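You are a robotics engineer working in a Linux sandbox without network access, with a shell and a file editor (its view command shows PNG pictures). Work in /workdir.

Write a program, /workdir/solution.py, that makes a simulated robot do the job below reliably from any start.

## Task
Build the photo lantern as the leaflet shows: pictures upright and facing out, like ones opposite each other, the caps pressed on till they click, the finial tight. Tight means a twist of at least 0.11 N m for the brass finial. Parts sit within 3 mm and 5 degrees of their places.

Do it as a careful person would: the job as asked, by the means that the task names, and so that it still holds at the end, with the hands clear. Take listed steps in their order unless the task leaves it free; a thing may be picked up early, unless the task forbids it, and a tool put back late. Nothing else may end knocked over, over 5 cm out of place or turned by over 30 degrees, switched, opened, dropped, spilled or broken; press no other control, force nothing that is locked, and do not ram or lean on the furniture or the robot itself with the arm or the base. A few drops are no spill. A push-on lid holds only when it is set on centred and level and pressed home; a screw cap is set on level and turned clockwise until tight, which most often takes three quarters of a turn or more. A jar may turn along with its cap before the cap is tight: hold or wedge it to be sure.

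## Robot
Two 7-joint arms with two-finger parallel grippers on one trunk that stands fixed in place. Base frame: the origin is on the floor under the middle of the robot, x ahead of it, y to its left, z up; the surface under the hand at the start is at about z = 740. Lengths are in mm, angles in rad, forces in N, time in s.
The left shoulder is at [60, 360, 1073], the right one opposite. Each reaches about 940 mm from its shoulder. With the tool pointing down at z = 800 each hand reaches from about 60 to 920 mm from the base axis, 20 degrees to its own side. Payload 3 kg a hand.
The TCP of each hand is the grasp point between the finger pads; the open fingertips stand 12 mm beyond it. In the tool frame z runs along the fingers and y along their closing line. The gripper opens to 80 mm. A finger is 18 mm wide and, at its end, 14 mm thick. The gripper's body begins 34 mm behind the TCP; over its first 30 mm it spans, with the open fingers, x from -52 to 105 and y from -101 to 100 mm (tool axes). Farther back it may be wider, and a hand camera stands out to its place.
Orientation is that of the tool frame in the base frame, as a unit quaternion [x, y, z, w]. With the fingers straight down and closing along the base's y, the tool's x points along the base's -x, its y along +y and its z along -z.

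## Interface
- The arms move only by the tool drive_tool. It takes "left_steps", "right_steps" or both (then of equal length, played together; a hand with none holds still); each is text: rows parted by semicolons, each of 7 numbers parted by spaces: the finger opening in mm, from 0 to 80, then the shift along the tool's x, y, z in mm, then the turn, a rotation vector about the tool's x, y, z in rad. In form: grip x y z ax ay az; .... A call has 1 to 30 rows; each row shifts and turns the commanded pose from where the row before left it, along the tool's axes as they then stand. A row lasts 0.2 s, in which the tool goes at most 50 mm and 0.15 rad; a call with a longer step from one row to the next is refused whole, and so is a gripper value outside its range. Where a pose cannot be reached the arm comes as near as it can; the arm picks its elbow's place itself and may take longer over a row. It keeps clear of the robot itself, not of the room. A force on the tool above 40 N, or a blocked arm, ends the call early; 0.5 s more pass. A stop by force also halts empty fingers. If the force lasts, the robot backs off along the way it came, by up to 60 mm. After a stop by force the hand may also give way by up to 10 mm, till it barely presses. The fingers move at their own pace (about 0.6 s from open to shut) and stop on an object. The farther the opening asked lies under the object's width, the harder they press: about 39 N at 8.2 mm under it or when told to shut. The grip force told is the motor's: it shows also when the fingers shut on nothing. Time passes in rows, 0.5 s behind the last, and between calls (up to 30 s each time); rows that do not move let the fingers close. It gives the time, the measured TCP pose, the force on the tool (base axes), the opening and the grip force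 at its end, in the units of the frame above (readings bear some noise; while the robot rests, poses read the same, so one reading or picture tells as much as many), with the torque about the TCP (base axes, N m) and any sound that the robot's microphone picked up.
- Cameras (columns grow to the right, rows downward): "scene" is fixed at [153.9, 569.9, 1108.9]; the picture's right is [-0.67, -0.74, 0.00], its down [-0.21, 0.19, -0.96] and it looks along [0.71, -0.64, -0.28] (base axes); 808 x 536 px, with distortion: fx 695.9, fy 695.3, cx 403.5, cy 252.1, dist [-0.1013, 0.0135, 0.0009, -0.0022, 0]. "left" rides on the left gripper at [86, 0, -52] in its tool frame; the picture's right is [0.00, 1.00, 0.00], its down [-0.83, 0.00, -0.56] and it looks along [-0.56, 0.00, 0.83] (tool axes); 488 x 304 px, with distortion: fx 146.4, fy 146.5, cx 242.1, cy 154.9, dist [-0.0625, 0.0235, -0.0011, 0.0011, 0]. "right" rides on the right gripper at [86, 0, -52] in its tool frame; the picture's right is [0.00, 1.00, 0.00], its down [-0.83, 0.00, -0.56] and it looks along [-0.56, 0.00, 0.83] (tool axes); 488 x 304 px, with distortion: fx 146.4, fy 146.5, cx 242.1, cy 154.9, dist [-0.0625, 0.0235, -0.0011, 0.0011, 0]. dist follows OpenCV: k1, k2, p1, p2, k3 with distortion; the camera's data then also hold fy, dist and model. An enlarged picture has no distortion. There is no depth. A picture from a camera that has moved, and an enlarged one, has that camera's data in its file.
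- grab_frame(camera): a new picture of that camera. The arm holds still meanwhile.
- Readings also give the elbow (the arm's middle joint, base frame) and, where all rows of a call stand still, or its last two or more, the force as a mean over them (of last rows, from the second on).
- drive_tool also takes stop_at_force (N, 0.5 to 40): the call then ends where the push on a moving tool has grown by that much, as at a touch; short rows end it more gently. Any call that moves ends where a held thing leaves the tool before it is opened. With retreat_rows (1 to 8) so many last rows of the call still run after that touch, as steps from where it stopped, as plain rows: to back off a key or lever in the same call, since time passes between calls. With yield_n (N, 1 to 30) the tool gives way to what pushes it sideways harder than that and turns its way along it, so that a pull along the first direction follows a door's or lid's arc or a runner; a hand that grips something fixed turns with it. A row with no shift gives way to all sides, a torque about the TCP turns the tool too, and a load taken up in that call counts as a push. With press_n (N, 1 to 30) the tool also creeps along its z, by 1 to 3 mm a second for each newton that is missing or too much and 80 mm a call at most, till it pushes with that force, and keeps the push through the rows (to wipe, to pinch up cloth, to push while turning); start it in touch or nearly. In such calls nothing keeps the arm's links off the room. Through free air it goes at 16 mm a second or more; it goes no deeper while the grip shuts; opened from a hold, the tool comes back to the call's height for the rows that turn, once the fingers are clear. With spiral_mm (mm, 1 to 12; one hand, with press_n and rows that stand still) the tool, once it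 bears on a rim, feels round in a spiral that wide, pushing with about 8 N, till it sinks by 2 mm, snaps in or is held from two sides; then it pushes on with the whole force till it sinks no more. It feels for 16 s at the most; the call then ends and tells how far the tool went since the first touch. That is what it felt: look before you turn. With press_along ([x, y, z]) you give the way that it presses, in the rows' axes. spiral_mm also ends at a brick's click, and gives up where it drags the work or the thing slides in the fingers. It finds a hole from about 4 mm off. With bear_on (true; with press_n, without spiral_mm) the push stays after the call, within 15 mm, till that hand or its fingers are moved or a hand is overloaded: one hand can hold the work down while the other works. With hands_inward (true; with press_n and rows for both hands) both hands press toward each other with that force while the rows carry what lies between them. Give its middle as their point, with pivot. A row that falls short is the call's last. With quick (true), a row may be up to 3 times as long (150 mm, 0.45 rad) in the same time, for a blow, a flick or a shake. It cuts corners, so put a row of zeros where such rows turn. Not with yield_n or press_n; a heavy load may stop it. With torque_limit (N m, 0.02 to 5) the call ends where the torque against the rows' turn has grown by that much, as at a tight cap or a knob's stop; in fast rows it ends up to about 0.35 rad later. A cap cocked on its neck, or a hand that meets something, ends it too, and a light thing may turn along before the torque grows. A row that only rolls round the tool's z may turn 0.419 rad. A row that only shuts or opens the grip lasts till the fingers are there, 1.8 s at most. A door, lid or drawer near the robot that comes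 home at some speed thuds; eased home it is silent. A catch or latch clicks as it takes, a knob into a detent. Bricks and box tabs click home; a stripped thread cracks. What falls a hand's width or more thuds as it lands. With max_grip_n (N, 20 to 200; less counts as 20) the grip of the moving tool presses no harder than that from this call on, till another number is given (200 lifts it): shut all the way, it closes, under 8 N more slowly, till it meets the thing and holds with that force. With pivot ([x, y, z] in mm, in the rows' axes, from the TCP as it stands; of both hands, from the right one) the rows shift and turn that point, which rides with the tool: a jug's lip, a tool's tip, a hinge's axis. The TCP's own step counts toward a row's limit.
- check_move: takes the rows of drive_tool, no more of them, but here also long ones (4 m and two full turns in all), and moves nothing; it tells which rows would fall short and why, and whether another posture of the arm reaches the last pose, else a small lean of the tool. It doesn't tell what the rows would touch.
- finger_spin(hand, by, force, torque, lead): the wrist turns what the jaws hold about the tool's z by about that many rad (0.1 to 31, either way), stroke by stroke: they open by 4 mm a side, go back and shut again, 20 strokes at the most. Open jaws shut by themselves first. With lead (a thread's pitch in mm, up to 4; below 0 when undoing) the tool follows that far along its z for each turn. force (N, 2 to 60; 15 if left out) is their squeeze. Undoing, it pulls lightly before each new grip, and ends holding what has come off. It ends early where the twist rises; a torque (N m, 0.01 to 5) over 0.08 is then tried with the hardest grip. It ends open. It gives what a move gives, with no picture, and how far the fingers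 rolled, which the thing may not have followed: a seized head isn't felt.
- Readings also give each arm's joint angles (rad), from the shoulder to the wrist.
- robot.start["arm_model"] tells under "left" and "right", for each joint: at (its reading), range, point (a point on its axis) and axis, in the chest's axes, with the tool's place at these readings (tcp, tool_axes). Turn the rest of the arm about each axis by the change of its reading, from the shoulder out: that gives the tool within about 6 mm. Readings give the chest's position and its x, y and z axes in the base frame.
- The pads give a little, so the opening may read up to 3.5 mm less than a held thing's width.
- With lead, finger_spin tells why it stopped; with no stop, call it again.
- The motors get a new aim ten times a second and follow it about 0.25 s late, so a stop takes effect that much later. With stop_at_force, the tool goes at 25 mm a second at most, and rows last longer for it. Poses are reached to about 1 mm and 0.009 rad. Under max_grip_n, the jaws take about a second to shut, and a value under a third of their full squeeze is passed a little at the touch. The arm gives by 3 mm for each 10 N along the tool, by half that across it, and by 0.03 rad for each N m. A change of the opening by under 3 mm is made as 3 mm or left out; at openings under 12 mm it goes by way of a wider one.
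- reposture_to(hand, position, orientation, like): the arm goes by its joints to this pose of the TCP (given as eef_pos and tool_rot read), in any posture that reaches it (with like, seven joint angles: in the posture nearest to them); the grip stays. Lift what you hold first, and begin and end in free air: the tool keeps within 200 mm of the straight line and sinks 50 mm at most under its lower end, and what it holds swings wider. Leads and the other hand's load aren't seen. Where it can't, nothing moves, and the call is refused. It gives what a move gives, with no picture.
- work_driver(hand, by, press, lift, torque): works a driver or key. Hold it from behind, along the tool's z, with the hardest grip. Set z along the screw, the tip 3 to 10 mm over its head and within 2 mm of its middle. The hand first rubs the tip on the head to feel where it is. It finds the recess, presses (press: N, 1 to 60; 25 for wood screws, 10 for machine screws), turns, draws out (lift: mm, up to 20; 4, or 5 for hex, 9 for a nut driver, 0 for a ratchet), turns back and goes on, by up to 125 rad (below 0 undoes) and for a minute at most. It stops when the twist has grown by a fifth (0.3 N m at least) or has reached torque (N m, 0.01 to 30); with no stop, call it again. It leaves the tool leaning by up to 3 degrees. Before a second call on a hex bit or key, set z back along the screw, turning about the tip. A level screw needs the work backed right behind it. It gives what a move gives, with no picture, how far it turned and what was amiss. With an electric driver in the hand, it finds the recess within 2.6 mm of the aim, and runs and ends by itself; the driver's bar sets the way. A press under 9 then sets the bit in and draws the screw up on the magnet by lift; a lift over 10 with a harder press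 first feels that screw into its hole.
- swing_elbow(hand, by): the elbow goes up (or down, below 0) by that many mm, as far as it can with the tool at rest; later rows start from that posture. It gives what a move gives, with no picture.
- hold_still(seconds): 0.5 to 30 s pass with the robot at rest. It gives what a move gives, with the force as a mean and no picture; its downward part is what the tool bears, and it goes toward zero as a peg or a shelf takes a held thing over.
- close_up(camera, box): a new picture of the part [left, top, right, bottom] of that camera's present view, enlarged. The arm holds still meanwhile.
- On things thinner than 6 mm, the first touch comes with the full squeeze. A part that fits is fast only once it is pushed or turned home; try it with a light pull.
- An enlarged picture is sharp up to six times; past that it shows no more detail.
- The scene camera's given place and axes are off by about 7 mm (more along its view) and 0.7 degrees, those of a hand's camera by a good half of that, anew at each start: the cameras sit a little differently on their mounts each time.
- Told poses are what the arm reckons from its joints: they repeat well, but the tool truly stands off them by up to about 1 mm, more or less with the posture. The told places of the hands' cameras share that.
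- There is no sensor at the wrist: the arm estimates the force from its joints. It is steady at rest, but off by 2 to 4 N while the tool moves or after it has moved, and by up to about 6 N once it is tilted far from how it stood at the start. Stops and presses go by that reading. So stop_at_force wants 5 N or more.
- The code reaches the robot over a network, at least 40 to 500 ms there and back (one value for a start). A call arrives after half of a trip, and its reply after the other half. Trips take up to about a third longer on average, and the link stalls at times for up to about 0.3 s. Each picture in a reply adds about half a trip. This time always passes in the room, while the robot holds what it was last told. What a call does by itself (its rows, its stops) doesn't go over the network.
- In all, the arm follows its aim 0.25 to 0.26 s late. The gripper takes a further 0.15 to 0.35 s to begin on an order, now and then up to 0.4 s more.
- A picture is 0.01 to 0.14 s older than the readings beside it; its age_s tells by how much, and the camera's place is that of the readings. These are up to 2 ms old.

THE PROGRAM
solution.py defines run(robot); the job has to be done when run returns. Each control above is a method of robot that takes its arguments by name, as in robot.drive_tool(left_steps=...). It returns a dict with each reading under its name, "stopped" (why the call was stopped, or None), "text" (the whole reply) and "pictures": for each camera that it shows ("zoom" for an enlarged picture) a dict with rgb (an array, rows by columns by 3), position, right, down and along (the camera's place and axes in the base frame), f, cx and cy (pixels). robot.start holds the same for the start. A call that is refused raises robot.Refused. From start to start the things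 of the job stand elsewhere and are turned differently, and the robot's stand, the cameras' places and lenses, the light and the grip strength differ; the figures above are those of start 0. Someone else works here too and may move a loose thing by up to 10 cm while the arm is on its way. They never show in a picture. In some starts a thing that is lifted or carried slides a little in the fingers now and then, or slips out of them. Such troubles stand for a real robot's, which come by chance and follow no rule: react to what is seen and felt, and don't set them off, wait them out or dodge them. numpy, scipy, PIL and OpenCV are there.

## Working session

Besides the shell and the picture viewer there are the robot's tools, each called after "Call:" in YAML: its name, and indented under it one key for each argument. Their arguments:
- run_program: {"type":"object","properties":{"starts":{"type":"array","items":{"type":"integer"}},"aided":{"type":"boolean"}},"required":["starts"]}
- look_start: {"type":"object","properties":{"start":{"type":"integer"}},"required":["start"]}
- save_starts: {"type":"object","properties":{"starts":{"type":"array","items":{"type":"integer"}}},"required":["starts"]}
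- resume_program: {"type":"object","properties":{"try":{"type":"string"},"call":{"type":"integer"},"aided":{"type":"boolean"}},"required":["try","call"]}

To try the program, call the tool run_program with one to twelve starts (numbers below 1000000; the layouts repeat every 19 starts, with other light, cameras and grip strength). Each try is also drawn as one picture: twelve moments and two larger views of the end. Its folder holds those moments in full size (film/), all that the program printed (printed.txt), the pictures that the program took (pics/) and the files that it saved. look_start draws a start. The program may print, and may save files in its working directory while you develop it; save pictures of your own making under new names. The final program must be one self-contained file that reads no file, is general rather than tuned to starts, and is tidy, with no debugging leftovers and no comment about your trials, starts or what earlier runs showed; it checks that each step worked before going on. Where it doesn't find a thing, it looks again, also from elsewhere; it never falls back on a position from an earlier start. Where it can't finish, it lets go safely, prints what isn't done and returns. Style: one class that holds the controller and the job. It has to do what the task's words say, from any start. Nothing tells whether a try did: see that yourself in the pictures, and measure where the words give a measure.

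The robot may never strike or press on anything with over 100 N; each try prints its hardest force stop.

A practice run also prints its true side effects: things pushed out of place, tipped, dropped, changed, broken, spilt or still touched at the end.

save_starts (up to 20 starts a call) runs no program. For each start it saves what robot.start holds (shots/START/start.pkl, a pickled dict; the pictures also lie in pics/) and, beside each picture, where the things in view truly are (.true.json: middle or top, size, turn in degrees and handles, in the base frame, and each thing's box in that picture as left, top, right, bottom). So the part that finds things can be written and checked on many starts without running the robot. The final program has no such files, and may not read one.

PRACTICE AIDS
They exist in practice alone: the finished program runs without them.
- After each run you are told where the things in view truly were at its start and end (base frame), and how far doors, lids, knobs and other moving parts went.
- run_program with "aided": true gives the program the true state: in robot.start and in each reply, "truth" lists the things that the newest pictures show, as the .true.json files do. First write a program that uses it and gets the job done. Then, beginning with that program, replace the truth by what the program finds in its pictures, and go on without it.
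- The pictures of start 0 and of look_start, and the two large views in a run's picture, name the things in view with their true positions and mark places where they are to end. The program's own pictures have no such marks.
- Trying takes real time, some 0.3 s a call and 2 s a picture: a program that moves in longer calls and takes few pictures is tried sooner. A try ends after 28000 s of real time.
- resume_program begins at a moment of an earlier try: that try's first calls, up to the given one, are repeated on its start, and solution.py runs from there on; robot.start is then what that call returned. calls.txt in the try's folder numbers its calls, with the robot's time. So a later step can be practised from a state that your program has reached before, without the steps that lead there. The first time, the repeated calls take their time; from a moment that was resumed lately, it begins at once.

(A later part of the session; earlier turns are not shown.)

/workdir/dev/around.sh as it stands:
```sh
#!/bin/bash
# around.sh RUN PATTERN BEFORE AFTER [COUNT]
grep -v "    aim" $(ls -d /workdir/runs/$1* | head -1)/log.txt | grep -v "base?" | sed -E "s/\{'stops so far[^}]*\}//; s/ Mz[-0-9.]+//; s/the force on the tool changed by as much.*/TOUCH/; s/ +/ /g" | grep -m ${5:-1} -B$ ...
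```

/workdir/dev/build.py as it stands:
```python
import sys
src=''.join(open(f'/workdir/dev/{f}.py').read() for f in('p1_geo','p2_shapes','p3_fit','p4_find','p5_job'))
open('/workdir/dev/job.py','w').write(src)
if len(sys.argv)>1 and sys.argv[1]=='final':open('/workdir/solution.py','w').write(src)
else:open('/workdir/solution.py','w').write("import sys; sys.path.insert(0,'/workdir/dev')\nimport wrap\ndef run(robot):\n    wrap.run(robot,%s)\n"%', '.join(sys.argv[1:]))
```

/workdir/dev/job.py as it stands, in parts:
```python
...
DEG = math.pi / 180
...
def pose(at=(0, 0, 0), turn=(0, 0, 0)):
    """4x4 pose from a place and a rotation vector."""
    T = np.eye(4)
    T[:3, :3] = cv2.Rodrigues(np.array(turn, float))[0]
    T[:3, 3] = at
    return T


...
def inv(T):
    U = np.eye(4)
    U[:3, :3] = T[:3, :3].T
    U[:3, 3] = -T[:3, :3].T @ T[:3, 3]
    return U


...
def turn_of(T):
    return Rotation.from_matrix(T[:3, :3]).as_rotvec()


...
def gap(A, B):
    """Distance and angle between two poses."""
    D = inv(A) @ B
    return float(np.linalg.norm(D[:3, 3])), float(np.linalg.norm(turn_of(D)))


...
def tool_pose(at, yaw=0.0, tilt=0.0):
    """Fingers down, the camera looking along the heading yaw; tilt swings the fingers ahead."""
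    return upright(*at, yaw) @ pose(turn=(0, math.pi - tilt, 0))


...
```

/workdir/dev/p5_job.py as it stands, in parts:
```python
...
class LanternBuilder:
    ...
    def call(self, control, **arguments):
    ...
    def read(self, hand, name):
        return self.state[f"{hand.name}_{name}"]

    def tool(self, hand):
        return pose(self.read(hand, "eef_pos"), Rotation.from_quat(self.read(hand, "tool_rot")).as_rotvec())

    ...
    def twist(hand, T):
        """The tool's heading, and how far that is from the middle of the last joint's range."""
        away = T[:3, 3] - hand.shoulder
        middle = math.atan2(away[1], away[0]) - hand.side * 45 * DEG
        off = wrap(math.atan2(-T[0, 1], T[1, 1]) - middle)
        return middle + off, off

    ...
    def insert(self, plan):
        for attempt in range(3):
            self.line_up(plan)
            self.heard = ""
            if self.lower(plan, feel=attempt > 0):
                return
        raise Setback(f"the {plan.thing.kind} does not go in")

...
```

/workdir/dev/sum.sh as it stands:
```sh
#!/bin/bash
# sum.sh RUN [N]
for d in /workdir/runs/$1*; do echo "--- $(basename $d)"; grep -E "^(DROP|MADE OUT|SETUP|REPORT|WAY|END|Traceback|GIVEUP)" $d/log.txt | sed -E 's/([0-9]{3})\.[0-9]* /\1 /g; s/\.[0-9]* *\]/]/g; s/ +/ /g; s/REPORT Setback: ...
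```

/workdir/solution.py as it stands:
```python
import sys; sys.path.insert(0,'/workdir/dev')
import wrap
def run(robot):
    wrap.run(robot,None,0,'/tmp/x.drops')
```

```bash
cd /workdir/runs; for d in */; do f=$d/log.txt; [ -f $f ] || continue; grep -v "    aim" $f | awk -v d=$d '/^DROP/{drop=1} /has slipped out/{ if(!drop) {print d, substr($0,1,70); print "     ", substr(p3,1,150); print "     ", substr(p2,1,150)} drop=0} /^#/{p3=p2;p2=$0}' ; done | sed -E "s/\{'stops so far[^}]*\}//; s/ Mz[-0-9.]+//" | cut -c1-150 | head -90
```

```text
025_start101/ REPORT Setback: the light has slipped out. | call 85
      #84 t120.3 l take n7  p[680.4,174.9,781.6] F[-1.2,0.8,-0.1] w36.1/23.4 q1.84,1.21  
      #85 t122.5 l travel<line_up n30  p[683.2,160.3,906.3] F[0.0,1.7,0.9] w0.0/16.7 q1.85,0.94 stopped in row 7 (left hand): the held thing left the
025_start101/ REPORT Setback: the tube has slipped out. | call 165
      #164 t244.6 l set_grip<grasp<take n2  p[671.0,266.3,802.9] F[-0.6,1.5,-0.6] w55.9/23.2 q1.94,-0.26  
      #165 t246.8 l take n7  p[671.0,266.5,822.7] F[0.0,1.5,-0.4] w46.0/0.1 q1.95,-0.25 stopped in row 7 (left hand): the held thing left the tool; th
025_start101/ REPORT Setback: the post has slipped out. | call 245
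      #244 t361.2 r set_grip<grasp<take n2  p[826.9,-78.5,841.2] F[0.3,-1.3,0.5] w17.9/23.2 q1.21,-2.63  
      #245 t363.0 r take n6  p[826.8,-78.6,860.8] F[0.3,-0.2,-1.1] w0.0/18.0 q1.22,-2.63 stopped in row 6 (right hand): the held thing left the tool
025_start101/ REPORT Setback: the frame has slipped out. | call 602
      #596 t874.8 r travel<line_up n13  p[662.2,40.4,898.0] F[-1.6,-0.6,-0.9] w24.3/23.1 q1.45,-0.84  
      #602 t880.4 r travel<park<survey n13  p[642.9,-73.8,975.4] F[-1.5,-0.5,0.3] w0.0/18.4 q1.77,-0.54 stopped in row 4 (right hand): the held thing
025_start112/ REPORT Setback: the post has slipped out. | call 227
      #226 t231.6 r take n6  p[844.8,-338.4,858.9] F[0.4,0.9,-2.2] w17.7/35.8 q1.14,-0.14  
      #227 t233.0 r travel<line_up n17  p[843.4,-333.5,972.6] F[-0.1,0.8,0.3] w0.0/27.9 q1.08,-0.12 stopped in row 4 (right hand): the held thing le
026_start1/ REPORT Setback: the roof has slipped out. | call 714
      #713 t812.6 r take n6  p[723.4,-102.6,803.0] F[0.0,-0.3,-0.7] w21.0/24.2 q1.50,-0.87  
      #714 t814.6 r travel<line_up n9  p[720.9,-33.5,937.1] F[-0.1,-0.6,1.3] w0.0/19.9 q1.33,-0.81 stopped in row 6 (right hand): the held thing left
026_start111/ REPORT Setback: the post has slipped out. | call 207
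      #206 t296.3 r set_grip<grasp<take n2  p[870.3,-181.7,841.5] F[-0.2,-1.0,0.5] w17.6/33.7 q1.08,0.54  
      #207 t298.4 r take n6  p[871.2,-182.3,861.2] F[-0.5,-1.5,-0.5] w0.0/26.2 q1.09,0.54 stopped in row 6 (right hand): the held thing left the tool
026_start111/ REPORT Setback: the roof has slipped out. | call 843
      #842 t1271.7 r take n7  p[753.2,-136.3,804.5] F[-0.1,-1.9,-0.8] w21.0/34.0 q1.47,-0.70  
      #843 t1273.7 r travel<line_up n9  p[754.3,-107.5,937.5] F[-0.1,-1.0,1.0] w0.0/26.2 q1.41,-0.66 stopped in row 4 (right hand): the held thing le
028_start0/ RESULT post SETBACK the post has slipped out
      #232 t292.4 r set_grip<grasp<take n2  p[876.0,-259.6,839.6] F[-0.7,1.3,-0.6] w17.6/39.2 q1.08,0.16  
      #233 t294.1 r take n6  p[875.6,-259.9,859.8] F[-1.5,0.8,-0.7] w0.0/30.3 q1.09,0.16 stopped in row 6 (right hand): the held thing left the tool
029_start1/ REPORT Setback: the dog has slipped out. | call 373
      #372 t402.9 l set_grip<grasp<take n2  p[840.7,253.9,835.1] F[-0.4,1.7,1.4] w1.5/25.4 q1.02,-1.55  
      #373 t404.6 l take n7  p[840.7,254.3,855.2] F[-0.8,1.0,0.5] w0.0/17.8 q1.02,-1.54 stopped in row 7 (left hand): the held thing left the tool; 
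029_start1/ REPORT Setback: the dog has slipped out. | call 422
      #421 t454.7 l lower n6 {'stop_at_force': 7} p[674.1,51.0,931.5] F[-0.4,0.2,-0.2] w1.5/25.2 q1.69,-1.36  
      #422 t458.7 l lower n16 {'stop_at_force': 7} p[674.3,50.7,863.7] F[-0.7,1.3,1.1] w0.0/18.8 q1.70,-1.40 stopped in row 16 (left hand): the force
029_start1/ REPORT Setback: the roof has slipped out. | call 751
      #750 t860.5 r take n6  p[723.4,-102.5,803.9] F[0.4,-0.7,-1.6] w21.0/25.3 q1.49,-0.74  
      #751 t861.9 r travel<line_up n9  p[722.8,-91.7,936.5] F[-0.8,-0.4,0.7] w0.0/19.3 q1.47,-0.74 stopped in row 4 (right hand): the held thing left 
029_start112/ REPORT Setback: the light has slipped out. | call 92
      #91 t101.3 l take n6  p[644.0,168.2,782.0] F[-0.6,-0.5,-1.2] w36.1/36.2 q1.89,-0.61  
      #92 t103.1 l travel<line_up n10  p[683.8,91.5,907.7] F[-1.0,1.8,-0.1] w0.0/28.2 q1.62,-0.90 stopped in row 7 (left hand): the held thing left 
029_start116/ REPORT Setback: the hills has slipped out. | call 440
      #439 t567.2 l take n7  p[849.4,331.6,855.7] F[-1.0,0.3,0.6] w1.4/27.6 q0.98,-1.55  
      #440 t570.3 l travel<line_up n29  p[808.2,228.6,973.6] F[-0.2,-0.1,0.5] w0.0/19.6 q1.41,-0.93 stopped in row 11 (left hand): the held thing lef
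029_start119/ REPORT Setback: the post has slipped out. | call 284
      #283 t353.1 r set_grip<grasp<take n2  p[877.0,-225.3,839.7] F[1.7,-0.9,-1.1] w17.8/22.5 q1.01,0.21  
      #284 t355.1 r take n6  p[876.9,-225.7,859.9] F[2.7,-0.8,-0.8] w0.0/18.1 q1.03,0.20 stopped in row 6 (right hand): the held thing left the tool
029_start119/ REPORT Setback: the dog has slipped out. | call 357
      #356 t469.2 l take n6  p[757.8,306.4,854.3] F[0.1,0.4,-1.1] w1.4/23.4 q1.58,1.66  
      #357 t470.6 l travel<line_up n30  p[757.9,302.7,972.0] F[-0.7,0.7,-0.8] w0.0/17.9 q1.54,1.60 stopped in row 4 (left hand): the held thing left 
029_start119/ REPORT Setback: the hills has slipped out. | call 496
      #495 t644.0 l take n6  p[744.5,230.4,854.7] F[-0.6,-0.7,0.3] w1.4/23.2 q1.60,-1.64  
      #496 t646.0 l travel<line_up n20  p[741.7,181.2,972.1] F[-1.6,0.9,0.6] w0.0/16.7 q1.60,-1.15 stopped in row 6 (left hand): the held thing left 
029_start15/ REPORT Setback: the hills has slipped out. | call 447
      #446 t541.0 l take n7  p[756.7,168.6,854.9] F[1.6,0.9,0.0] w1.4/24.0 q1.48,-1.47  
      #447 t542.6 l travel<line_up n29  p[756.9,156.9,973.5] F[0.1,-0.6,0.1] w0.0/16.7 q1.43,-1.35 stopped in row 5 (left hand): the held thing left
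032_start116/ REPORT Setback: the dog has slipped out. | call 434
      #433 t583.3 l take<set_up n6  p[710.7,267.5,781.4] F[-0.7,-0.5,-0.7] w77.9/27.8 q1.98,-0.23  
      #434 t586.4 l travel<set_down n16  p[681.9,285.4,901.3] F[-0.7,0.2,0.2] w0.0/21.7 q2.02,0.58 stopped in row 10 (left hand): the held thing left
032_start119/ REPORT Setback: the post has slipped out. | call 165
      #164 t201.8 r set_grip<grasp<take n2  p[875.5,-281.6,839.5] F[1.6,-1.1,0.0] w17.8/23.0 q0.95,0.15  
      #165 t204.0 r take n7  p[875.7,-281.8,859.4] F[2.0,-1.0,-1.8] w0.0/16.1 q0.96,0.15 stopped in row 7 (right hand): the held thing left the tool
033_start101/ REPORT Setback: the hills has slipped out. | call 559
      #558 t863.7 l set_grip<grasp<take n2  p[829.9,291.8,834.7] F[-0.8,0.8,0.5] w1.5/22.8 q1.03,-1.34  
      #559 t865.5 l take n7  p[829.7,291.8,854.1] F[-1.5,2.0,1.8] w0.0/16.3 q1.04,-1.35 stopped in row 6 (left hand): the held thing left the tool; 
033_start101/ REPORT Setback: the hills has slipped out. | call 598
      #597 t928.9 l take n7  p[743.5,177.2,854.3] F[-0.6,-0.6,-0.6] w1.5/22.8 q1.47,-1.22  
      #598 t930.5 l travel<line_up n29  p[742.6,175.4,972.4] F[-1.4,1.2,1.8] w0.0/18.5 q1.44,-1.28 stopped in row 4 (left hand): the held thing left
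033_start119/ REPORT Setback: the dog has slipped out. | call 459
      #458 t646.4 l take n6  p[837.4,220.8,854.3] F[-1.6,0.3,-0.2] w1.4/22.8 q0.93,-1.62  
      #459 t648.1 l travel<line_up n11  p[832.2,208.6,971.6] F[-1.1,-0.4,-0.6] w0.0/15.8 q0.90,-1.54 stopped in row 4 (left hand): the held thing le
033_start15/ REPORT Setback: the cap has slipped out. | call 863
      #862 t1119.3 l set_grip<grasp<take n2  p[702.3,107.0,758.3] F[-1.0,0.3,1.0] w14.3/23.8 q1.83,0.00  
      #863 t1121.2 l take n7  p[702.1,106.9,778.8] F[-1.2,1.0,-1.4] w0.0/16.7 q1.86,-0.00 stopped in row 7 (left hand): the held thing left the tool
043_start123/ REPORT Setback: the post has slipped out. | call 414
      #413 t533.1 l take n6  p[624.7,225.3,846.3] F[-0.7,0.1,-2.2] w17.7/35.1 q2.11,-0.38  
      #414 t534.3 l travel<line_up n10  p[624.0,225.7,955.3] F[-0.3,-0.3,-0.7] w0.0/27.2 q2.08,-0.34 stopped in row 3 (left hand): the held thing le
043_start123/ REPORT Setback: the post has slipped out. | call 481
      #480 t640.5 l take<set_up n7  p[623.3,225.5,832.3] F[0.2,0.4,-1.9] w18.0/35.2 q2.17,-0.14  
      #481 t641.7 l travel<set_down n23  p[622.7,225.4,957.5] F[0.6,0.2,-0.4] w0.0/27.3 q2.16,-0.04 stopped in row 4 (left hand): the held thing left
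043_start123/ REPORT Setback: the post has slipped out. | call 559
      #558 t772.7 l set_grip<grasp<take n2  p[624.0,224.7,826.2] F[-1.5,0.4,1.0] w17.7/34.4 q2.10,-0.22  
      #559 t774.6 l take n6  p[623.8,224.3,846.8] F[-0.5,0.4,-1.1] w0.0/26.8 q2.11,-0.23 stopped in row 6 (left hand): the held thing left the tool; t
043_start127/ REPORT Setback: the post has slipped out. | call 404
      #403 t542.4 r take<set_up n7  p[620.2,-219.4,831.4] F[-1.3,-0.4,-0.9] w24.8/28.2 q2.12,-1.82  
      #404 t546.3 r travel<set_down n19  p[620.3,-220.3,957.5] F[-1.4,-0.6,-0.2] w0.0/20.2 q2.09,-0.82 stopped in row 17 (right hand): the held thing
043_start127/ REPORT Setback: the finial has slipped out. | call 1515
      #1514 t2016.6 r take<set_up n7  p[634.0,-139.1,777.0] F[-0.9,-1.2,-1.8] w24.0/28.0 q2.07,-1.71  
      #1515 t2020.3 r travel<set_down n30  p[645.1,-173.6,939.9] F[-0.2,0.9,-0.2] w0.0/22.2 q1.85,0.01 stopped in row 16 (right hand): the held thin
```

```bash
cd /workdir/dev; mkdir -p bak4; cp p*.py bak4/; ./sum.sh 043 60 | cut -c1-150 | sed -n 1,135p
```

```text
--- 043_start120
DROP post 10 of 23
the post has slipped out. #211
SAW post at [ 764 -204 748] #251 post [ 765 -204 749] lean 90 head 33 sup 0.67 fit40
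SETUP none post
no grip reaches the post. #321
SAW post at [ 765 -204 749] #347 post [ 764 -204 749] lean 90 head 33 sup 0.64 fit55
SETUP none post
no grip reaches the post. #347
SAW post at [ 764 -204 749] #371 post [ 765 -204 749] lean 90 head 33 sup 0.64 fit56
SETUP none post
no grip reaches the post. #371
SAW post at [ 765 -204 749] #395 post [ 764 -204 749] lean 90 head 33 sup 0.63 fit57
SETUP none post
no grip reaches the post. #395
GIVEUP post
DROP dog 14 of 49
the dog has slipped out. #423
SAW dog at [744 294 770] #473 dog [755 299 762] lean 76 head -160 sup 0.81 fit62
SETUP dog left cost 39.9 yaw 19 tilt 1 at [759 299 776] > yaw 60 tilt 15 at [640 300 755] lean 90 None
SAW dog at [640 300 744] #546 dog [641 301 740] lean 90 head -120 sup 0.78 fit72
SETUP dog left cost 6.7 yaw -120 tilt -50 at [625 273 756] > yaw 2 tilt 40 at [818 198 823] lean 90 rack
SAW dog at [833 198 790] #605 dog [832 198 791] lean 0 head 61 sup 0.84 fit78
DROP hills 18 of 25
the hills has slipped out. #716
SAW hills at [856 60. 740] #762 hills [833 59.8 740] lean 90 head 6 sup 0.77 fit99
SETUP none hills
WAY base [-25. 0. 0]
SAW hills at [833 59.8 740] #804 hills [833 59.82 740] lean 90 head 6 sup 0.78 fit102
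SETUP none hills
WAY base [-25. 0. 0]
SAW hills at [833 59.82 740] #855 hills [833 59.6 740] lean 90 head 6 sup 0.78 fit105
SETUP hills left cost 44.3 yaw -174 tilt -10 at [816 57.76 755] > yaw 60 tilt -10 at [648 294 755] lean 90 None
SAW hills at [641 280 740] #883 hills [639 278 740] lean 90 head -119 sup 0.77 fit107
SETUP hills left cost 6.3 yaw -119 tilt -50 at [631 263 756] > yaw 2 tilt 40 at [814 310 807] lean 90 rack
SAW hills at [829 310 791] #937 hills [829 310 791] lean 0 head 51 sup 0.81 fit112
SAW cap at [596 46. 747] #1069 cap [595 47.07 747] lean 1 head 118 sup 0.73 fit130
SAW cap at [578 4. 747] #1078 cap [578 4.23 747] lean 1 head 111 sup 0.74 fit130
DROP cap 5 of 13
the cap has slipped out. #1089
SAW cap at [556 -55.17 747] #1115 cap [556 -58.19 750] lean 40 head -102 sup 0.68 fit133
the hand does not get down to the cap. #1160
SAW cap at [556 -58.19 750] #1185 cap [556 -58.17 751] lean 40 head -102 sup 0.67 fit142
the cap is not fast. #1233
SAW cap at [556 -58.17 751] #1280 cap [556 -58.19 751] lean 41 head -102 sup 0.68 fit154
SETUP cap right cost 57.1 yaw -19 tilt 30 at [576 5. 760 ] > yaw 90 tilt 30 at [ 620 -180 759] lean 0 None
stopped on the way: stopped in row 24 (right hand): the arm was blocked; the commanded pose is now the measured one. #1290
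stopped on the way: the arm touched something. #1291
stopped on the way: stopped in row 9 (right hand): the arm was blocked (forearm on something outside); the commanded pose is now the measured one. #13
stopped on the way: stopped in row 11 (right hand): the arm was blocked (forearm on something outside); the commanded pose is now the measured one. #1
GIVEUP cap
stopped on the way: the arm touched something. #1329
stopped on the way: stopped in row 11 (right hand): the arm was blocked (forearm on something outside); the commanded pose is now the measured one. #1
stopped on the way: the arm touched something. #1348
stopped on the way: stopped in row 12 (right hand): the arm was blocked (forearm on something outside); the commanded pose is now the measured one. #1
GIVEUP roof
stopped on the way: stopped in row 12 (right hand): the arm was blocked; the commanded pose is now the measured one. #1385
stopped on the way: stopped in row 12 (right hand): the arm was blocked (forearm on something outside); the commanded pose is now the measured one. #1
stopped on the way: stopped in row 13 (right hand): the arm was blocked (forearm on something outside); the commanded pose is now the measured one. #1
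stopped on the way: stopped in row 13 (right hand): the arm was blocked (forearm on something outside); the commanded pose is now the measured one. #1
GIVEUP finial
--- 043_start121
the light is not where it was. #86
SAW light at [595 105 760] #110 light [596 105 760] lean 0 head 157 sup 0.75 fit54
DROP tube 6 of 12
the tube has slipped out. #153
SAW tube at [692 134 774] #179 tube [692 134 775 ] lean 0 head -172 sup 0.82 fit83
WAY base [-34.64 20. 0]
DROP dog 5 of 11
the dog has slipped out. #458
SAW dog at [800 156 770] #506 dog [804 167 776] lean 42 head 148 sup 0.77 fit135
SETUP none dog
SETUP push dog left at [734 144 813] yaw -90 tilt 10 by [19.46 4.61 0]
SAW dog at [823 172 776] #538 dog [845 141 754] lean 81 head 155 sup 0.83 fit136
SETUP none dog
WAY base [-22.5 -38.97 0]
SAW dog at [845 141 754] #578 dog [845 140 745] lean 86 head 156 sup 0.82 fit139
SETUP none dog
WAY base [-12.5 -21.65 0]
SAW dog at [845 140 745] #620 dog [845 140 745] lean 86 head 156 sup 0.82 fit142
SETUP dog left cost 44.0 yaw -24 tilt 21 at [875 126 759] > yaw 60 tilt 25 at [676 308 756 ] lean 90 None
SAW dog at [660 280 740] #648 dog [658 279 740] lean 90 head -122 sup 0.79 fit144
SETUP dog left cost 6.5 yaw -122 tilt -50 at [649 265 756] > yaw 15 tilt 40 at [856 236 807] lean 90 rack
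SAW dog at [871 241 790] #699 dog [871 240 790] lean 0 head 117 sup 0.82 fit152
SAW hills at [838 347 790] #755 hills [873 356 790] lean 0 head 96 sup 0.71 fit160
SAW hills at [808 238 770] #781 hills [805 232 790] lean 3 head 11 sup 0.69 fit160
DROP hills 7 of 16
the hills has slipped out. #792
SAW hills at [814 232 790] #822 hills [813 232 790] lean 3 head 12 sup 0.84 fit166
SAW hills at [686 152 740] #848 hills [687 150 740] lean 90 head 171 sup 0.80 fit166
SETUP hills left cost 12.8 yaw -189 tilt -35 at [654 155 756] > yaw 10 tilt 55 at [885 244 823] lean 90 rack
the rack is not where it was. #917
the hills had to be set down. #940
SAW hills at [687 150 740] #970 hills [688 149 740] lean 90 head 170 sup 0.80 fit179
SETUP hills left cost 12.5 yaw -190 tilt -35 at [655 155 756] > yaw 11 tilt 55 at [888 244 823] lean 90 rack
the rack is not where it was. #990
the hills had to be set down. #1011
GIVEUP hills
SAW cap at [637 90.44 747] #1070 cap [639 90.05 747] lean 90 head -114 sup 0.72 fit192
SETUP cap left cost 54.9 yaw 10 tilt 30 at [621 -15.31 760] > yaw -60 tilt 30 at [660 260 759] lean 0 None
the hand does not get down to the cap. #1173
SAW cap at [639 90.05 747] #1200 cap [639 89.9 747] lean 90 head -114 sup 0.72 fit210
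SETUP cap left cost 64.9 yaw 6 tilt 30 at [620 -15.19 760] > yaw -60 tilt 30 at [660 260 759] lean 0 None
SAW cap at [661 257 748 ] #1222 cap [661 256 747] lean 0 head 128 sup 0.76 fit212
SETUP cap left cost 53.8 yaw -84 tilt 30 at [640 89.17 756 ] > yaw -150 tilt 30 at [660 260 755] lean 90 None
SAW cap at [660 261 747] #1285 cap [659 261 747] lean 89 head 180 sup 0.71 fit221
SETUP cap left cost 11.5 yaw -0 tilt 30 at [658 261 755] > yaw 60 tilt -55 at [660 260 755] lean 4 None
SAW cap at [656 253 753] #1309 cap [657 255 747] lean 0 head 137 sup 0.76 fit223
DROP finial 5 of 11
the finial has slipped out. #1397
SAW finial at [625 -95.86 752] #1426 finial [625 -95.96 753] lean 1 head 148 sup 0.68 fit240
WAY cap [-11. 19.05 0]
REPORT The lantern is built. #1495
END real 2806 cpu 491
--- 043_start122
DROP light 6 of 11
the light has slipped out. #89
SAW light at [708 127 761] #113 light [709 127 760] lean 0 head 135 sup 0.74 fit17
DROP dog 31 of 41
the dog has slipped out. #348
SAW dog at [652 130 772] #396 dog [662 122 750] lean 90 head 143 sup 0.77 fit64
SETUP none dog
WAY base [ 7.81 -44.32 0]
SAW dog at [662 122 750] #513 dog [662 122 749] lean 90 head 143 sup 0.81 fit75
SETUP none dog
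SETUP push dog right at [695 63.02 768] yaw 150 tilt -50 by [-10.12 17.25 0]
SAW dog at [651 139 742] #550 dog [662 122 749] lean 89 head 143 sup 0.76 fit76
SETUP none dog
SETUP push dog right at [695 62.76 767 ] yaw 150 tilt -50 by [-10.07 17.28 0]
SAW dog at [652 139 742] #589 dog [662 122 750] lean 89 head 143 sup 0.81 fit77
SETUP dog left cost 41.5 yaw -37 tilt 4 at [650 134 763] > yaw 60 tilt 5 at [611 265 755 ] lean 90 None
the hand does not get down to the dog. #596
SAW dog at [662 122 750] #626 dog [662 122 750] lean 90 head 143 sup 0.75 fit80
SETUP none dog
SETUP push dog right at [695 63.11 768] yaw 150 tilt -50 by [-10.1 17.26 0]
```

```bash
cd /workdir/dev; cat > /tmp/rec.py <<'E'
import pickle,glob,sys,numpy as np
def load(run,a=0,b=10**9):
    f=open(open(glob.glob(f'/workdir/runs/{run}/rec.txt')[0]).read(),'rb');st=pickle.load(f)
    while True:
        try:n,nm,k,r=pickle.load(f)
        except EOFError:return
        if n>b:return
        if n>=a:yield n,nm,k,r
if __name__=='__main__':
    h=sys.argv[4]
    for n,nm,k,r in load(sys.argv[1],int(sys.argv[2]),int(sys.argv[3])):
        if nm=='close_up' or not(h+'_steps' in k or k.get('hand')==h):continue
        print(n,nm[:5],r[h+'_eef_pos'],'el',r[h+'_elbow'],'q',np.round(r[h+'_joint angles'],2).tolist(),'F',r[h+'_wrist_force'],(r['stopped'] or '')[:60])
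E
python3 /tmp/rec.py 043_start120 1270 1312 right; cat kin.py | head -60
```

```text
1270 drive [612.5, -3.8, 888.1] el [269.0, -263.0, 1305.1] q [0.36, 0.53, 0.23, 1.85, -0.11, 0.7, -0.43] F [0.5, 0.1, 3.7] stopped in row 5 (right hand): the force on the tool changed
1271 drive [613.3, -3.2, 886.7] el [269.9, -261.9, 1303.9] q [0.36, 0.54, 0.22, 1.85, -0.12, 0.69, -0.43] F [-10.1, -7.0, 29.2] 
1272 drive [612.6, -4.4, 898.6] el [265.1, -265.0, 1308.9] q [0.35, 0.51, 0.23, 1.85, -0.11, 0.72, -0.43] F [0.0, 1.0, 2.6] 
1273 drive [527.3, -48.1, 905.5] el [197.7, -269.1, 1355.0] q [0.57, 0.28, 0.02, 2.17, 0.0, 0.7, 0.92] F [-0.5, 0.5, 0.3] 
1275 drive [537.3, -81.1, 905.5] el [202.9, -290.9, 1358.0] q [0.37, 0.26, 0.16, 2.21, -0.06, 0.68, -0.32] F [-0.8, 1.1, 1.0] 
1277 drive [571.4, -84.4, 905.7] el [231.0, -301.8, 1345.0] q [0.18, 0.34, 0.32, 2.1, -0.15, 0.73, -1.52] F [0.8, 2.3, 0.4] 
1278 swing [571.4, -84.3, 905.7] el [231.0, -301.8, 1345.0] q [0.18, 0.34, 0.32, 2.1, -0.15, 0.73, -1.52] F [0.8, 2.4, 0.3] 
1279 drive [571.4, -84.3, 905.7] el [231.0, -301.8, 1345.0] q [0.18, 0.34, 0.32, 2.1, -0.15, 0.73, -1.52] F [0.8, 2.3, 0.3] 
1281 drive [576.4, 4.6, 908.6] el [151.9, -166.0, 1319.1] q [1.4, 0.51, -0.76, 2.11, -0.31, 0.4, 1.36] F [0.7, 0.7, 1.8] 
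1282 swing [576.6, 5.3, 907.8] el [167.2, -181.9, 1325.1] q [1.27, 0.47, -0.63, 2.09, -0.47, 0.43, 1.47] F [0.2, 0.7, 1.8] 
1283 drive [576.5, 5.5, 907.9] el [167.2, -181.9, 1325.1] q [1.27, 0.47, -0.63, 2.09, -0.46, 0.42, 1.46] F [0.1, 0.8, 1.7] 
1285 drive [575.8, 4.3, 776.8] el [199.0, -122.1, 1249.1] q [1.2, 0.78, -0.57, 2.02, -0.42, 0.22, 1.56] F [-0.1, 1.5, 1.9] 
1287 drive [576.4, 4.3, 760.7] el [202.8, -115.9, 1237.1] q [1.2, 0.82, -0.56, 2.01, -0.41, 0.2, 1.57] F [-1.1, 0.3, 2.1] 
1288 drive [576.4, 4.2, 760.8] el [202.8, -115.9, 1237.1] q [1.2, 0.82, -0.56, 2.01, -0.41, 0.2, 1.57] F [-0.9, 0.3, 2.2] 
1289 drive [576.2, 4.5, 781.1] el [198.0, -124.0, 1251.0] q [1.21, 0.77, -0.57, 2.03, -0.41, 0.22, 1.55] F [-1.8, 1.6, -1.0] 
1290 drive [605.4, -120.6, 918.9] el [260.1, -438.9, 1319.0] q [-0.71, 0.56, 1.03, 2.31, -0.41, 0.18, -0.51] F [1.9, 1.7, 2.4] stopped in row 24 (right hand): the arm was blocked; the com
1291 drive [601.6, -319.2, 1139.6] el [129.9, -406.0, 1389.2] q [-1.77, 0.19, 1.92, 1.96, -0.18, 1.25, 0.2] F [0.7, 1.9, 0.3] 
1309 drive [611.1, -244.6, 1019.8] el [161.1, -422.0, 1377.1] q [-1.32, 0.26, 1.52, 2.26, -0.16, 0.66, -0.57] F [2.9, 1.5, 0.1] stopped in row 9 (right hand): the arm was blocked (forearm 
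1310 drive [600.0, -320.1, 1139.5] el [128.9, -398.9, 1390.0] q [-1.82, 0.16, 1.95, 1.96, -0.16, 1.26, 0.19] F [1.2, 1.8, 1.6] 
import numpy as np, pickle
from scipy.spatial.transform import Rotation as Ro
class Kin:
    def __init__(s,m,chest=(0,0,1073)):
        s.q0=np.array(m['at']);s.rng=np.array(m['range']);s.P=np.array(m['point'])+chest
        s.A=np.array(m['axis']);s.A/=np.linalg.norm(s.A,axis=1)[:,None]
        s.t=np.array(m['tcp'])+chest;s.R=Ro.from_matrix(np.array(m['tool_axes']).T).as_matrix()
    def fk(s,q):
        R=np.eye(3);t=np.zeros(3);ax=[];pt=[]
        for i in range(7):
            a=R@s.A[i];p=R@s.P[i]+t;ax.append(a);pt.append(p)
            Q=Ro.from_rotvec(a*(q[i]-s.q0[i])).as_matrix()
            R=Q@R;t=Q@(t-p)+p
        return R@s.t+t,R@s.R,np.array(ax),np.array(pt)
    def ik(s,p,R,q):
        q=np.array(q,float)
        for it in range(150):
            t,Rr,ax,pt=s.fk(q)
            e=np.r_[p-t,300*Ro.from_matrix(R@Rr.T).as_rotvec()]
            if np.linalg.norm(e)<0.2:break
            J=np.vstack([np.cross(ax,t-pt).T,300*ax.T])
            dq=J.T@np.linalg.solve(J@J.T+100*np.eye(6),e)
            dq*=min(1,0.25/abs(dq).max())
            q=np.clip(q+dq,s.rng[:,0],s.rng[:,1])
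        return q,np.linalg.norm(e)
def ori(yaw,tilt):
    # yaw deg about z from default; tilt>0: fingers point away from the camera side
    return Ro.from_euler('z',yaw,degrees=True).as_matrix()@np.diag([-1.,1,-1])@Ro.from_euler('y',-tilt,degrees=True).as_matrix()
if __name__=='__main__':
    d=pickle.load(open('/workdir/shots/0/start.pkl','rb'))
    k=Kin(d['arm_model']['right'])
    print(ori(0,20)[:,2])
    for name,p in [('post far',(906,-63,835)),('post',(868,-92,835)),('post',(857,-4,835)),('post up',(906,-63,900)),('rod',(817,-43,950)),('rod',(817,-43,840)),('base',(766,2,770)),('base',(766,45,940)),('rodL',(811,53,950)),('rodLn',(715,50,950))]:
        out=[]
        for tilt in range(0,61,5):
            q,e=k.ik(np.array(p,float),ori(0,tilt),k.q0)
            out.append(f'{q[3]:.2f}' if e<1 else f'-{e:.0f}-')
        print(name,p,' '.join(out))
```

```bash
cd /workdir/dev; python3 - <<'E'
import pickle,numpy as np
np.set_printoptions(precision=3,suppress=True,linewidth=200)
d=pickle.load(open('/workdir/shots/0/start.pkl','rb'))
for h in('left','right'):
    m=d['arm_model'][h]
    for k in m: print(h,k,np.array(m[k]).tolist())
E
cat > /tmp/el.py <<'E'
import sys;sys.path.insert(0,'/tmp');from rec import *
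import os
for run in sorted(os.path.basename(d) for p in sys.argv[1:] for d in glob.glob(f'/workdir/runs/{p}*')):
    try:L=[(r['right_elbow'][1],n,abs(r['right_joint angles'][2]),abs(r['left_joint angles'][2])) for n,nm,k,r in load(run) if 'right_elbow' in r]
    except Exception as e:print(run,e);continue
    print(run,'min elbow y',min(L)[:2],'max q3 r',max(l[2] for l in L),'l',max(l[3] for l in L))
E
timeout 500 python3 /tmp/el.py 029_start11 043_start12; df -h /workdir | tail -1
```

```text
left at [0.18413, -0.20263, 0.10612, 2.2424, 0.02391, 1.10095, 0.27681]
left range [[-2.86234, 2.86234], [-1.72788, 1.72788], [-2.86234, 2.86234], [0.10472, 3.03687], [-2.86234, 2.86234], [-0.57596, 3.12414], [-3.64774, 2.07694]]
left point [[60.0, 360.0, 0.0], [60.0, 360.0, 0.0], [-2.5, 371.6, 309.5], [74.9, 348.3, 326.0], [439.6, 242.5, 225.7], [439.6, 242.5, 225.7], [524.2, 218.5, 118.7]]
left axis [[0.0, 0.0, -1.0], [0.183, 0.9831, 0.0], [0.1978, -0.0368, -0.9795], [0.284, 0.9586, 0.0213], [-0.8576, 0.244, 0.4529], [0.2736, 0.9618, -0.0001], [0.0001, 0.0001, 1.0]]
left slides [False, False, False, False, False, False, False]
left tcp [524.2, 218.4, 18.7]
left tool_axes [[-1.0, 0.0003, 0.0001], [0.0003, 1.0, -0.0001], [-0.0001, -0.0001, -1.0]]
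right at [0.18553, -0.02758, 0.07732, 2.1403, 0.00262, 1.02852, 0.26145]
right range [[-2.86234, 2.86234], [-1.72788, 1.72788], [-2.86234, 2.86234], [0.10472, 3.03687], [-2.86234, 2.86234], [-0.57596, 3.12414], [-3.64774, 2.07694]]
right point [[60.0, -360.0, 0.0], [60.0, -360.0, 0.0], [51.4, -361.6, 315.9], [131.1, -340.2, 318.1], [489.9, -243.9, 190.7], [489.9, -243.9, 190.7], [574.9, -221.1, 83.8]]
right axis [[0.0, 0.0, 1.0], [-0.1844, 0.9828, 0.0], [-0.0271, -0.0051, 0.9996], [-0.2598, 0.9657, -0.0021], [0.8276, 0.2215, -0.5158], [-0.2585, 0.966, 0.0001], [0.0002, 0.0002, -1.0]]
right slides [False, False, False, False, False, False, False]
right tcp [575.0, -221.1, -16.2]
right tool_axes [[-1.0, 0.0, -0.0002], [0.0, 1.0, 0.0002], [0.0002, 0.0002, -1.0]]
029_start112 min elbow y (-365.1, 253) max q3 r 0.469 l 0.693
029_start116 min elbow y (-359.1, 326) max q3 r 0.508 l 0.599
029_start117 min elbow y (-356.1, 655) max q3 r 0.576 l 0.586
029_start119 min elbow y (-357.2, 289) max q3 r 0.492 l 1.918
043_start120 min elbow y (-438.9, 1290) max q3 r 1.995 l 0.855
043_start121 min elbow y (-359.9, 367) max q3 r 0.539 l 1.119
043_start122 min elbow y (-374.0, 1340) max q3 r 0.483 l 1.189
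043_start123 min elbow y (-370.8, 2181) max q3 r 0.546 l 0.806
043_start124 min elbow y (-424.0, 1615) max q3 r 0.576 l 0.787
043_start125 min elbow y (-399.9, 1368) max q3 r 0.588 l 0.71
043_start126 min elbow y (-375.0, 494) max q3 r 0.56 l 0.592
043_start127 min elbow y (-362.1, 251) max q3 r 0.653 l 0.771
/dev/vda        252G   38G   44G  47% /
```

```bash
cd /workdir/dev; cat > /tmp/x.py <<'E'
from scipy.optimize import least_squares
def fk(b,hand,q):
    m=b.robot.start['arm_model'][hand.name]
    U=pose(m['tcp'],Rotation.from_matrix(np.transpose(m['tool_axes'])).as_rotvec())
    for p,a,x,at in list(zip(m['point'],m['axis'],q,m['at']))[::-1]:
        U=pose(p,np.multiply(a,x-at))@pose(np.negative(p))@U
    return pose(b.robot.start['chest position'])@U
def posture(b,hand,T):
    away=T[:3,3]-hand.shoulder;yaw,off=b.twist(hand,T);hd=math.atan2(away[1],away[0])
    def miss(f):
        U=fk(b,hand,np.insert(f,2,0));return np.r_[U[:3,3]-T[:3,3],300*turn_of(inv(U)@T)]
    r=least_squares(miss,[-hand.side*hd,.5,1.7,0,1,hand.side*(yaw-hd)])
    return np.insert(r.x,2,0),r.cost
def main(b):
    h=b.hands[1]
    for at,yaw,tilt in [((620,-190,1030),0,12),((576,4,908),-19,30),((620,-180,918),90,30),((620,-180,918),180,0),((850,-300,960),-60,20),((600,-320,1140),0,0),((870,-100,960),20,40),((650,50,900),120,0),((650,50,900),120,50),((620,-300,900),-60,-50),((600,-320,1140),0,0)]:
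        T=tool_pose(at,yaw*DEG,tilt*DEG);q,c=posture(b,h,T);q0=np.array(b.read(h,'joint angles'));t0=b.state['t']
        try:r=b.call('reposture_to',hand='right',position=[float(v) for v in at],orientation=[float(v) for v in Rotation.from_matrix(T[:3,:3]).as_quat()],like=[float(v) for v in q])
        except Exception as e:b.log('REF',e);continue
        q1=np.array(b.read(h,'joint angles'));P=np.array([fk(b,h,q0+(q1-q0)*s)[:3,3] for s in np.linspace(0,1,11)]);L=P[0]+np.outer(np.linspace(0,1,11),P[-1]-P[0])
        b.log('RES',at,yaw,tilt,f'cost {c:.1f} dt {b.state["t"]-t0:.1f} like',q,'got',q1,'miss',np.round(gap(b.tool(h),T),3),'el',b.read(h,'elbow'),'dz',(P-L)[:,2].min().round(),(P-L)[:,2].max().round(),'dxy',np.linalg.norm((P-L)[:,:2],axis=1).max().round())
E
python3 build.py "None,0,'/tmp/x.py'"
```

```text
(no output)
```

Call:
run_program:
  starts: [0]

```text
start 0: the program ran to its end; ended at 34 s after 11 calls; force stops 0; side effects: none; picture: runs/044_start0/film.png
truly, at the start (base frame, mm): lantern base middle [760.0, 23.0, 804.0], turned -94.0 degrees; battery tea light middle [678.0, 147.0, 760.0], turned -170.0 degrees; diffuser tube middle [638.0, 288.0, 775.0], turned -160.0 degrees; top frame middle [718.0, -317.0, 752.0], turned -74.0 degrees; lantern roof middle [755.0, -146.0, 766.0], turned -112.0 degrees; corner post middle [868.0, -92.0, 798.0], turned -87.0 degrees; dog picture pane middle [747.0, 311.0, 791.0], turned -89.0 degrees; corner post middle [871.0, -148.0, 798.0], turned -87.0 degrees; hills picture pane middle [749.0, 199.0, 791.0], turned -89.0 degrees; corner post middle [873.0, -204.0, 798.0], turned -87.0 degrees; dog picture pane middle [839.0, 200.0, 791.0], turned -89.0 degrees; corner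 post middle [876.0, -260.0, 798.0], turned -87.0 degrees; hills picture pane middle [837.0, 312.0, 791.0], turned -89.0 degrees; push cap middle [650.0, 65.0, 747.0], turned 170.0 degrees; push cap middle [603.0, 85.0, 747.0], turned 170.0 degrees; push cap middle [641.0, -40.0, 747.0], turned 147.0 degrees
truly, at the end (base frame, mm): lantern base middle [760.0, 23.0, 804.0], turned -94.0 degrees; battery tea light middle [678.0, 147.0, 760.0], turned -170.0 degrees; diffuser tube middle [638.0, 288.0, 775.0], turned -160.0 degrees; top frame middle [718.0, -317.0, 752.0], turned -74.0 degrees; lantern roof middle [755.0, -146.0, 766.0], turned -112.0 degrees; corner post middle [868.0, -92.0, 798.0], turned -87.0 degrees; dog picture pane middle [747.0, 311.0, 791.0], turned -89.0 degrees; corner post middle [871.0, -148.0, 798.0], turned -87.0 degrees; hills picture pane middle [749.0, 199.0, 791.0], turned -89.0 degrees; corner post middle [873.0, -204.0, 798.0], turned -87.0 degrees; dog picture pane middle [839.0, 200.0, 791.0], turned -89.0 degrees; corner post middle [876.0, -260.0, 798.0], turned -87.0 degrees; hills picture pane middle [837.0, 312.0, 791.0], turned -89.0 degrees; push cap middle [650.0, 65.0, 747.0], turned 170.0 degrees; push cap middle [603.0, 85.0, 747.0], turned 170.0 degrees; push cap middle [641.0, -40.0, 747.0], turned 147.0 degrees
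```

```bash
cd /workdir/runs/044_start0; grep -E "^(RES|REF|Trace)" log.txt | sed -E 's/ +/ /g' | cut -c1-260; grep TEXT log.txt | head -2
```

```text
RES (620, -190, 1030) 0 12 cost 0.0 dt 1.2 like [ 0.31 0.06 0. 2.16 -0.1 0.72 0.37] got [ 0.21 0.07 0.1 2.15 -0.11 0.73 0.38] miss [0.41 0.01] el [159.1, -331.2, 1383.0] dz -1.0 0.0 dxy 3.0
RES (576, 4, 908) -19 30 cost 0.0 dt 2.6 like [ 0.66 0.39 0. 2.05 -0.88 0.58 1.71] got [ 0.68 0.39 -0.02 2.05 -0.86 0.57 1.7 ] miss [0.35 0. ] el [214.0, -238.1, 1333.9] dz 0.0 2.0 dxy 16.0
RES (620, -180, 918) 90 30 cost 0.0 dt 5.7 like [ 0.22 0.31 0. 2.11 0.79 0.76 -1.95] got [ 0.17 0.31 0.05 2.12 0.77 0.75 -1.94] miss [0.45 0.01] el [232.1, -325.9, 1349.0] dz -13.0 0.0 dxy 21.0
RES (620, -180, 918) 180 0 cost 0.0 dt 2.0 like [ 0.31 0.32 0. 2.07 -0. 0.76 -2.83] got [ 0.28 0.32 0.03 2.07 -0.01 0.76 -2.83] miss [0.41 0.01] el [229.1, -308.2, 1347.9] dz -4.0 0.0 dxy 5.0
RES (850, -300, 960) -60 20 cost 0.0 dt 6.4 like [ 0.14 0.85 0. 1.12 -0.37 1.07 1.35] got [ 0.17 0.85 -0.04 1.11 -0.33 1.07 1.33] miss [0.42 0.01] el [348.9, -315.0, 1219.1] dz 0.0 1.0 dxy 23.0
RES (600, -320, 1140) 0 0 cost 0.0 dt 2.5 like [ 0.07 -0.06 0. 1.96 -0. 1.24 0.07] got [ 0.05 -0.06 0.02 1.96 0. 1.24 0.07] miss [0.51 0. ] el [123.0, -355.0, 1393.1] dz 0.0 24.0 dxy 21.0
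RES (870, -100, 960) 20 40 cost 0.0 dt 2.4 like [ 0.31 0.85 0. 1.35 0.09 0.25 -0.11] got [ 0.31 0.84 0.01 1.35 0.08 0.25 -0.1 ] miss [0.66 0. ] el [336.9, -271.0, 1221.0] dz 0.0 15.0 dxy 41.0
RES (650, 50, 900) 120 0 cost 0.0 dt 2.6 like [ 0.61 0.71 0. 1.47 -0. 0.96 -1.49] got [ 0.58 0.71 0.03 1.47 -0.03 0.96 -1.48] miss [0.58 0.01] el [282.0, -209.9, 1258.8] dz -9.0 0.0 dxy 23.0
RES (650, 50, 900) 120 50 cost 0.0 dt 2.1 like [ 0.42 0.82 0. 1.39 0.93 1.25 -2.13] got [ 0.39 0.81 0.05 1.39 0.9 1.23 -2.13] miss [0.61 0. ] el [324.1, -249.1, 1230.0] dz -17.0 0.0 dxy 13.0
RES (620, -300, 900) -60 -50 cost 0.0 dt 4.5 like [-0.11 0.57 0. 1.76 0.67 1.45 0.63] got [-0.09 0.57 -0.02 1.76 0.68 1.46 0.62] miss [0.24 0. ] el [299.9, -384.1, 1294.1] dz -3.0 0.0 dxy 29.0
RES (600, -320, 1140) 0 0 cost 0.0 dt 1.8 like [ 0.07 -0.06 0. 1.96 -0. 1.24 0.07] got [ 0.06 -0.06 0.01 1.96 0. 1.24 0.07] miss [0.3 0. ] el [124.1, -355.0, 1393.1] dz -7.0 0.0 dxy 5.0
    TEXT 
    TEXT 
```

```bash
cd /workdir/dev; for a in "123 750" "125 974" "127 1042" "122 596"; do set -- $a; echo "== $a"; W=190 ./around.sh 043_start$1 "call $2\$" 14 0 | grep -v "^ fit" | cut -c1-190; done
```

```text
== 123 750
#739 t986.4 l travel<examine n11 p[835.8,232.2,900.9] F[0.1,-0.1,0.6] w79.8/0.1 q0.94,-2.66 
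#740 t987.5 l raise_elbow<travel<examine<seek n1 {'by': 100} p[835.7,232.1,901.1] F[-1.7,1.2,-1.6] w79.8/0.0 q0.94,-2.72 {'left hand out of reach, approached as far as the arm can': 'row 1'}
 TEXT left hand out of reach, approached as far as the arm can: row 1
#741 t988.5 l raise_elbow<travel<examine n2 p[835.7,232.4,900.8] F[-1.4,1.2,-1.6] w79.8/0.0 q0.94,-2.71 
MADE OUT dog at [826. 224. 771.6] call 742 dog [800.8 226.67 763.55] face [ 0.01 0. -1. ] lean 91 head 177 sup 0.86 fit94 3s
SETUP dog left cost 37.7 yaw -3 tilt 1 at [800.68 226.66 776.25] str 669 bend 0 > yaw 60 tilt 0 at [660. 340. 754.25] str 524 bend 0 lean 90 None (1s)
#743 t998.6 l travel<reach_for n30 p[809.3,228.0,898.2] F[-0.3,1.1,-1.8] w79.8/0.0 q1.20,-0.65 
#744 t1001.6 l travel<reach_for n12 p[800.5,226.4,896.6] F[0.2,-1.3,-0.4] w79.8/0.0 q1.26,0.04 
#746 t1003.7 l reach_for<grasp n6 p[800.6,226.6,787.3] F[-1.2,-0.7,0.1] w79.8/0.1 q1.23,0.04 
#748 t1005.0 l straddle<reach_for n1 {'stop_at_force': 9} p[800.2,230.1,783.7] F[-0.1,-0.6,-1.5] w79.8/0.0 q1.25,-0.01 
#749 t1009.1 l straddle<reach_for n17 {'stop_at_force': 13} p[800.0,224.0,774.7] F[0.3,0.1,-1.3] w79.8/0.0 q1.22,0.04 
#750 t1010.5 l straddle<reach_for n4 {'stop_at_force': 7} p[799.2,223.2,769.4] F[-0.4,-0.5,-0.7] w79.8/0.0 q1.22,0.04 
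REPORT Setback: the hand does not get down to the dog. | call 750
== 125 974
 off<lower 0.92 0.19 3.2
#960 t1342.0 l set_grip<let_go<finish n2 p[689.8,-16.4,850.1] F[0.5,-0.4,1.6] w12.0/0.0 q1.57,0.25 
#961 t1343.6 l let_go<finish n5 p[689.6,-15.8,877.1] F[-0.5,-0.5,2.1] w12.0/0.1 q1.58,0.24 
 off<confirm 0.41 0.21 2.7
==== hills call 967 real 1492 cpu 349
SETUP hills left cost 42.1 yaw -95 tilt 4 at [714.73 343.66 766.5 ] str 530 bend 0 > yaw 60 tilt 5 at [643.5 291.42 754.67] str 506 bend 0 lean 90 None (0s)
#968 t1349.0 l travel<reach_for n14 p[715.3,344.1,912.6] F[0.0,0.1,1.0] w79.9/0.1 q2.02,-1.67 
#970 t1351.2 l reach_for<grasp n7 p[707.8,345.0,786.4] F[0.4,0.0,1.7] w79.9/0.0 q2.00,-1.57 
#972 t1352.7 l straddle<reach_for n2 {'stop_at_force': 9} p[708.7,345.7,774.8] F[0.6,0.4,1.5] w79.9/0.1 q1.96,-1.59 
#973 t1356.7 l straddle<reach_for n17 {'stop_at_force': 13} p[706.5,346.3,767.6] F[0.6,0.5,7.2] w79.8/0.1 q1.99,-1.59 
#974 t1358.3 l straddle<reach_for n7 {'stop_at_force': 7} p[706.2,346.3,767.7] F[-0.1,0.4,2.5] w79.9/0.0 q2.00,-1.59 stopped in row 5 (left hand): TOUCH
REPORT Setback: the hand does not get down to the hills. | call 974
== 127 1042
 off<lower 1.53 0.44 3.4
#1028 t1417.1 l set_grip<let_go<finish n2 p[642.6,-22.4,851.1] F[-0.2,-1.1,1.1] w12.5/0.0 q1.79,0.12 
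#1029 t1418.5 l let_go<finish n4 p[642.0,-21.9,878.8] F[1.3,-2.2,-0.4] w12.5/0.1 q1.80,0.12 
 off<confirm 0.29 0.29 4.5
==== hills call 1035 real 1528 cpu 292
SETUP hills left cost 38.6 yaw -80 tilt 7 at [764.37 115.47 767.93] str 669 bend 0 > yaw -105 tilt 0 at [624.4 356.42 753.87] str 490 bend 0 lean 90 None (1s)
#1036 t1423.8 l travel<reach_for n11 p[765.2,115.0,902.9] F[-0.8,-1.3,-0.2] w80.0/0.1 q1.26,-1.10 
#1038 t1425.9 l reach_for<grasp n6 p[765.4,115.7,788.7] F[0.0,-1.1,-1.1] w80.0/0.0 q1.24,-1.12 
#1040 t1427.4 l straddle<reach_for n2 {'stop_at_force': 9} p[761.2,116.0,776.5] F[0.2,-1.3,0.5] w80.0/0.1 q1.33,-1.10 
#1041 t1431.5 l straddle<reach_for n17 {'stop_at_force': 13} p[767.3,114.8,765.0] F[-0.6,-0.5,0.7] w80.0/0.2 q1.20,-1.12 
#1042 t1432.9 l straddle<reach_for n4 {'stop_at_force': 7} p[767.6,114.6,761.5] F[0.1,-0.2,0.8] w80.0/0.0 q1.19,-1.12 
REPORT Setback: the hand does not get down to the hills. | call 1042
== 122 596
#584 t831.0 l raise_elbow<travel<examine n2 p[662.2,167.8,900.9] F[0.8,-1.5,-0.4] w79.9/0.0 q1.89,-1.46 
#586 t834.0 l travel<examine n11 p[681.8,139.6,901.4] F[1.4,-1.0,-1.1] w79.9/0.0 q1.76,-2.54 
#587 t835.1 l raise_elbow<travel<examine<seek<set_up n1 {'by': 100} p[681.9,139.5,901.6] F[1.6,0.0,-1.0] w79.9/0.0 q1.76,-2.59 {'left hand out of reach, approached as far as the arm can': 'r
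 TEXT left hand out of reach, approached as far as the arm can: row 1
#588 t836.1 l raise_elbow<travel<examine n2 p[681.8,139.6,901.4] F[1.5,0.0,-1.0] w79.9/0.1 q1.76,-2.59 
MADE OUT dog at [652.02 139.63 742.06] call 589 dog [662.31 122.4 750.03] face [0.14 0.15 0.98] lean 89 head 143 sup 0.81 fit77 2s
SETUP dog left cost 41.5 yaw -37 tilt 4 at [650.61 134.79 763.43] str 554 bend 0 > yaw 60 tilt 5 at [611.5 265.28 755.5 ] str 479 bend 0 lean 90 None (1s)
#590 t843.9 l travel<reach_for n21 p[650.7,135.0,909.3] F[2.1,-2.5,-1.4] w79.9/0.0 q1.89,-0.46 
#592 t846.1 l reach_for<grasp n7 p[650.3,134.5,781.6] F[2.1,0.1,0.0] w79.9/0.1 q1.87,-0.50 
#594 t847.6 l straddle<reach_for n2 {'stop_at_force': 9} p[654.4,138.1,771.3] F[0.5,-0.3,0.0] w79.9/0.1 q1.83,-0.54 
#595 t851.7 l straddle<reach_for n17 {'stop_at_force': 13} p[649.7,133.5,764.1] F[-1.9,2.3,3.2] w79.9/0.2 q1.86,-0.49 
#596 t853.4 l straddle<reach_for n4 {'stop_at_force': 7} p[649.8,133.5,763.9] F[-0.4,0.2,1.2] w79.9/0.0 q1.86,-0.48 stopped in row 4 (left hand): TOUCH
REPORT Setback: the hand does not get down to the dog. | call 596
```

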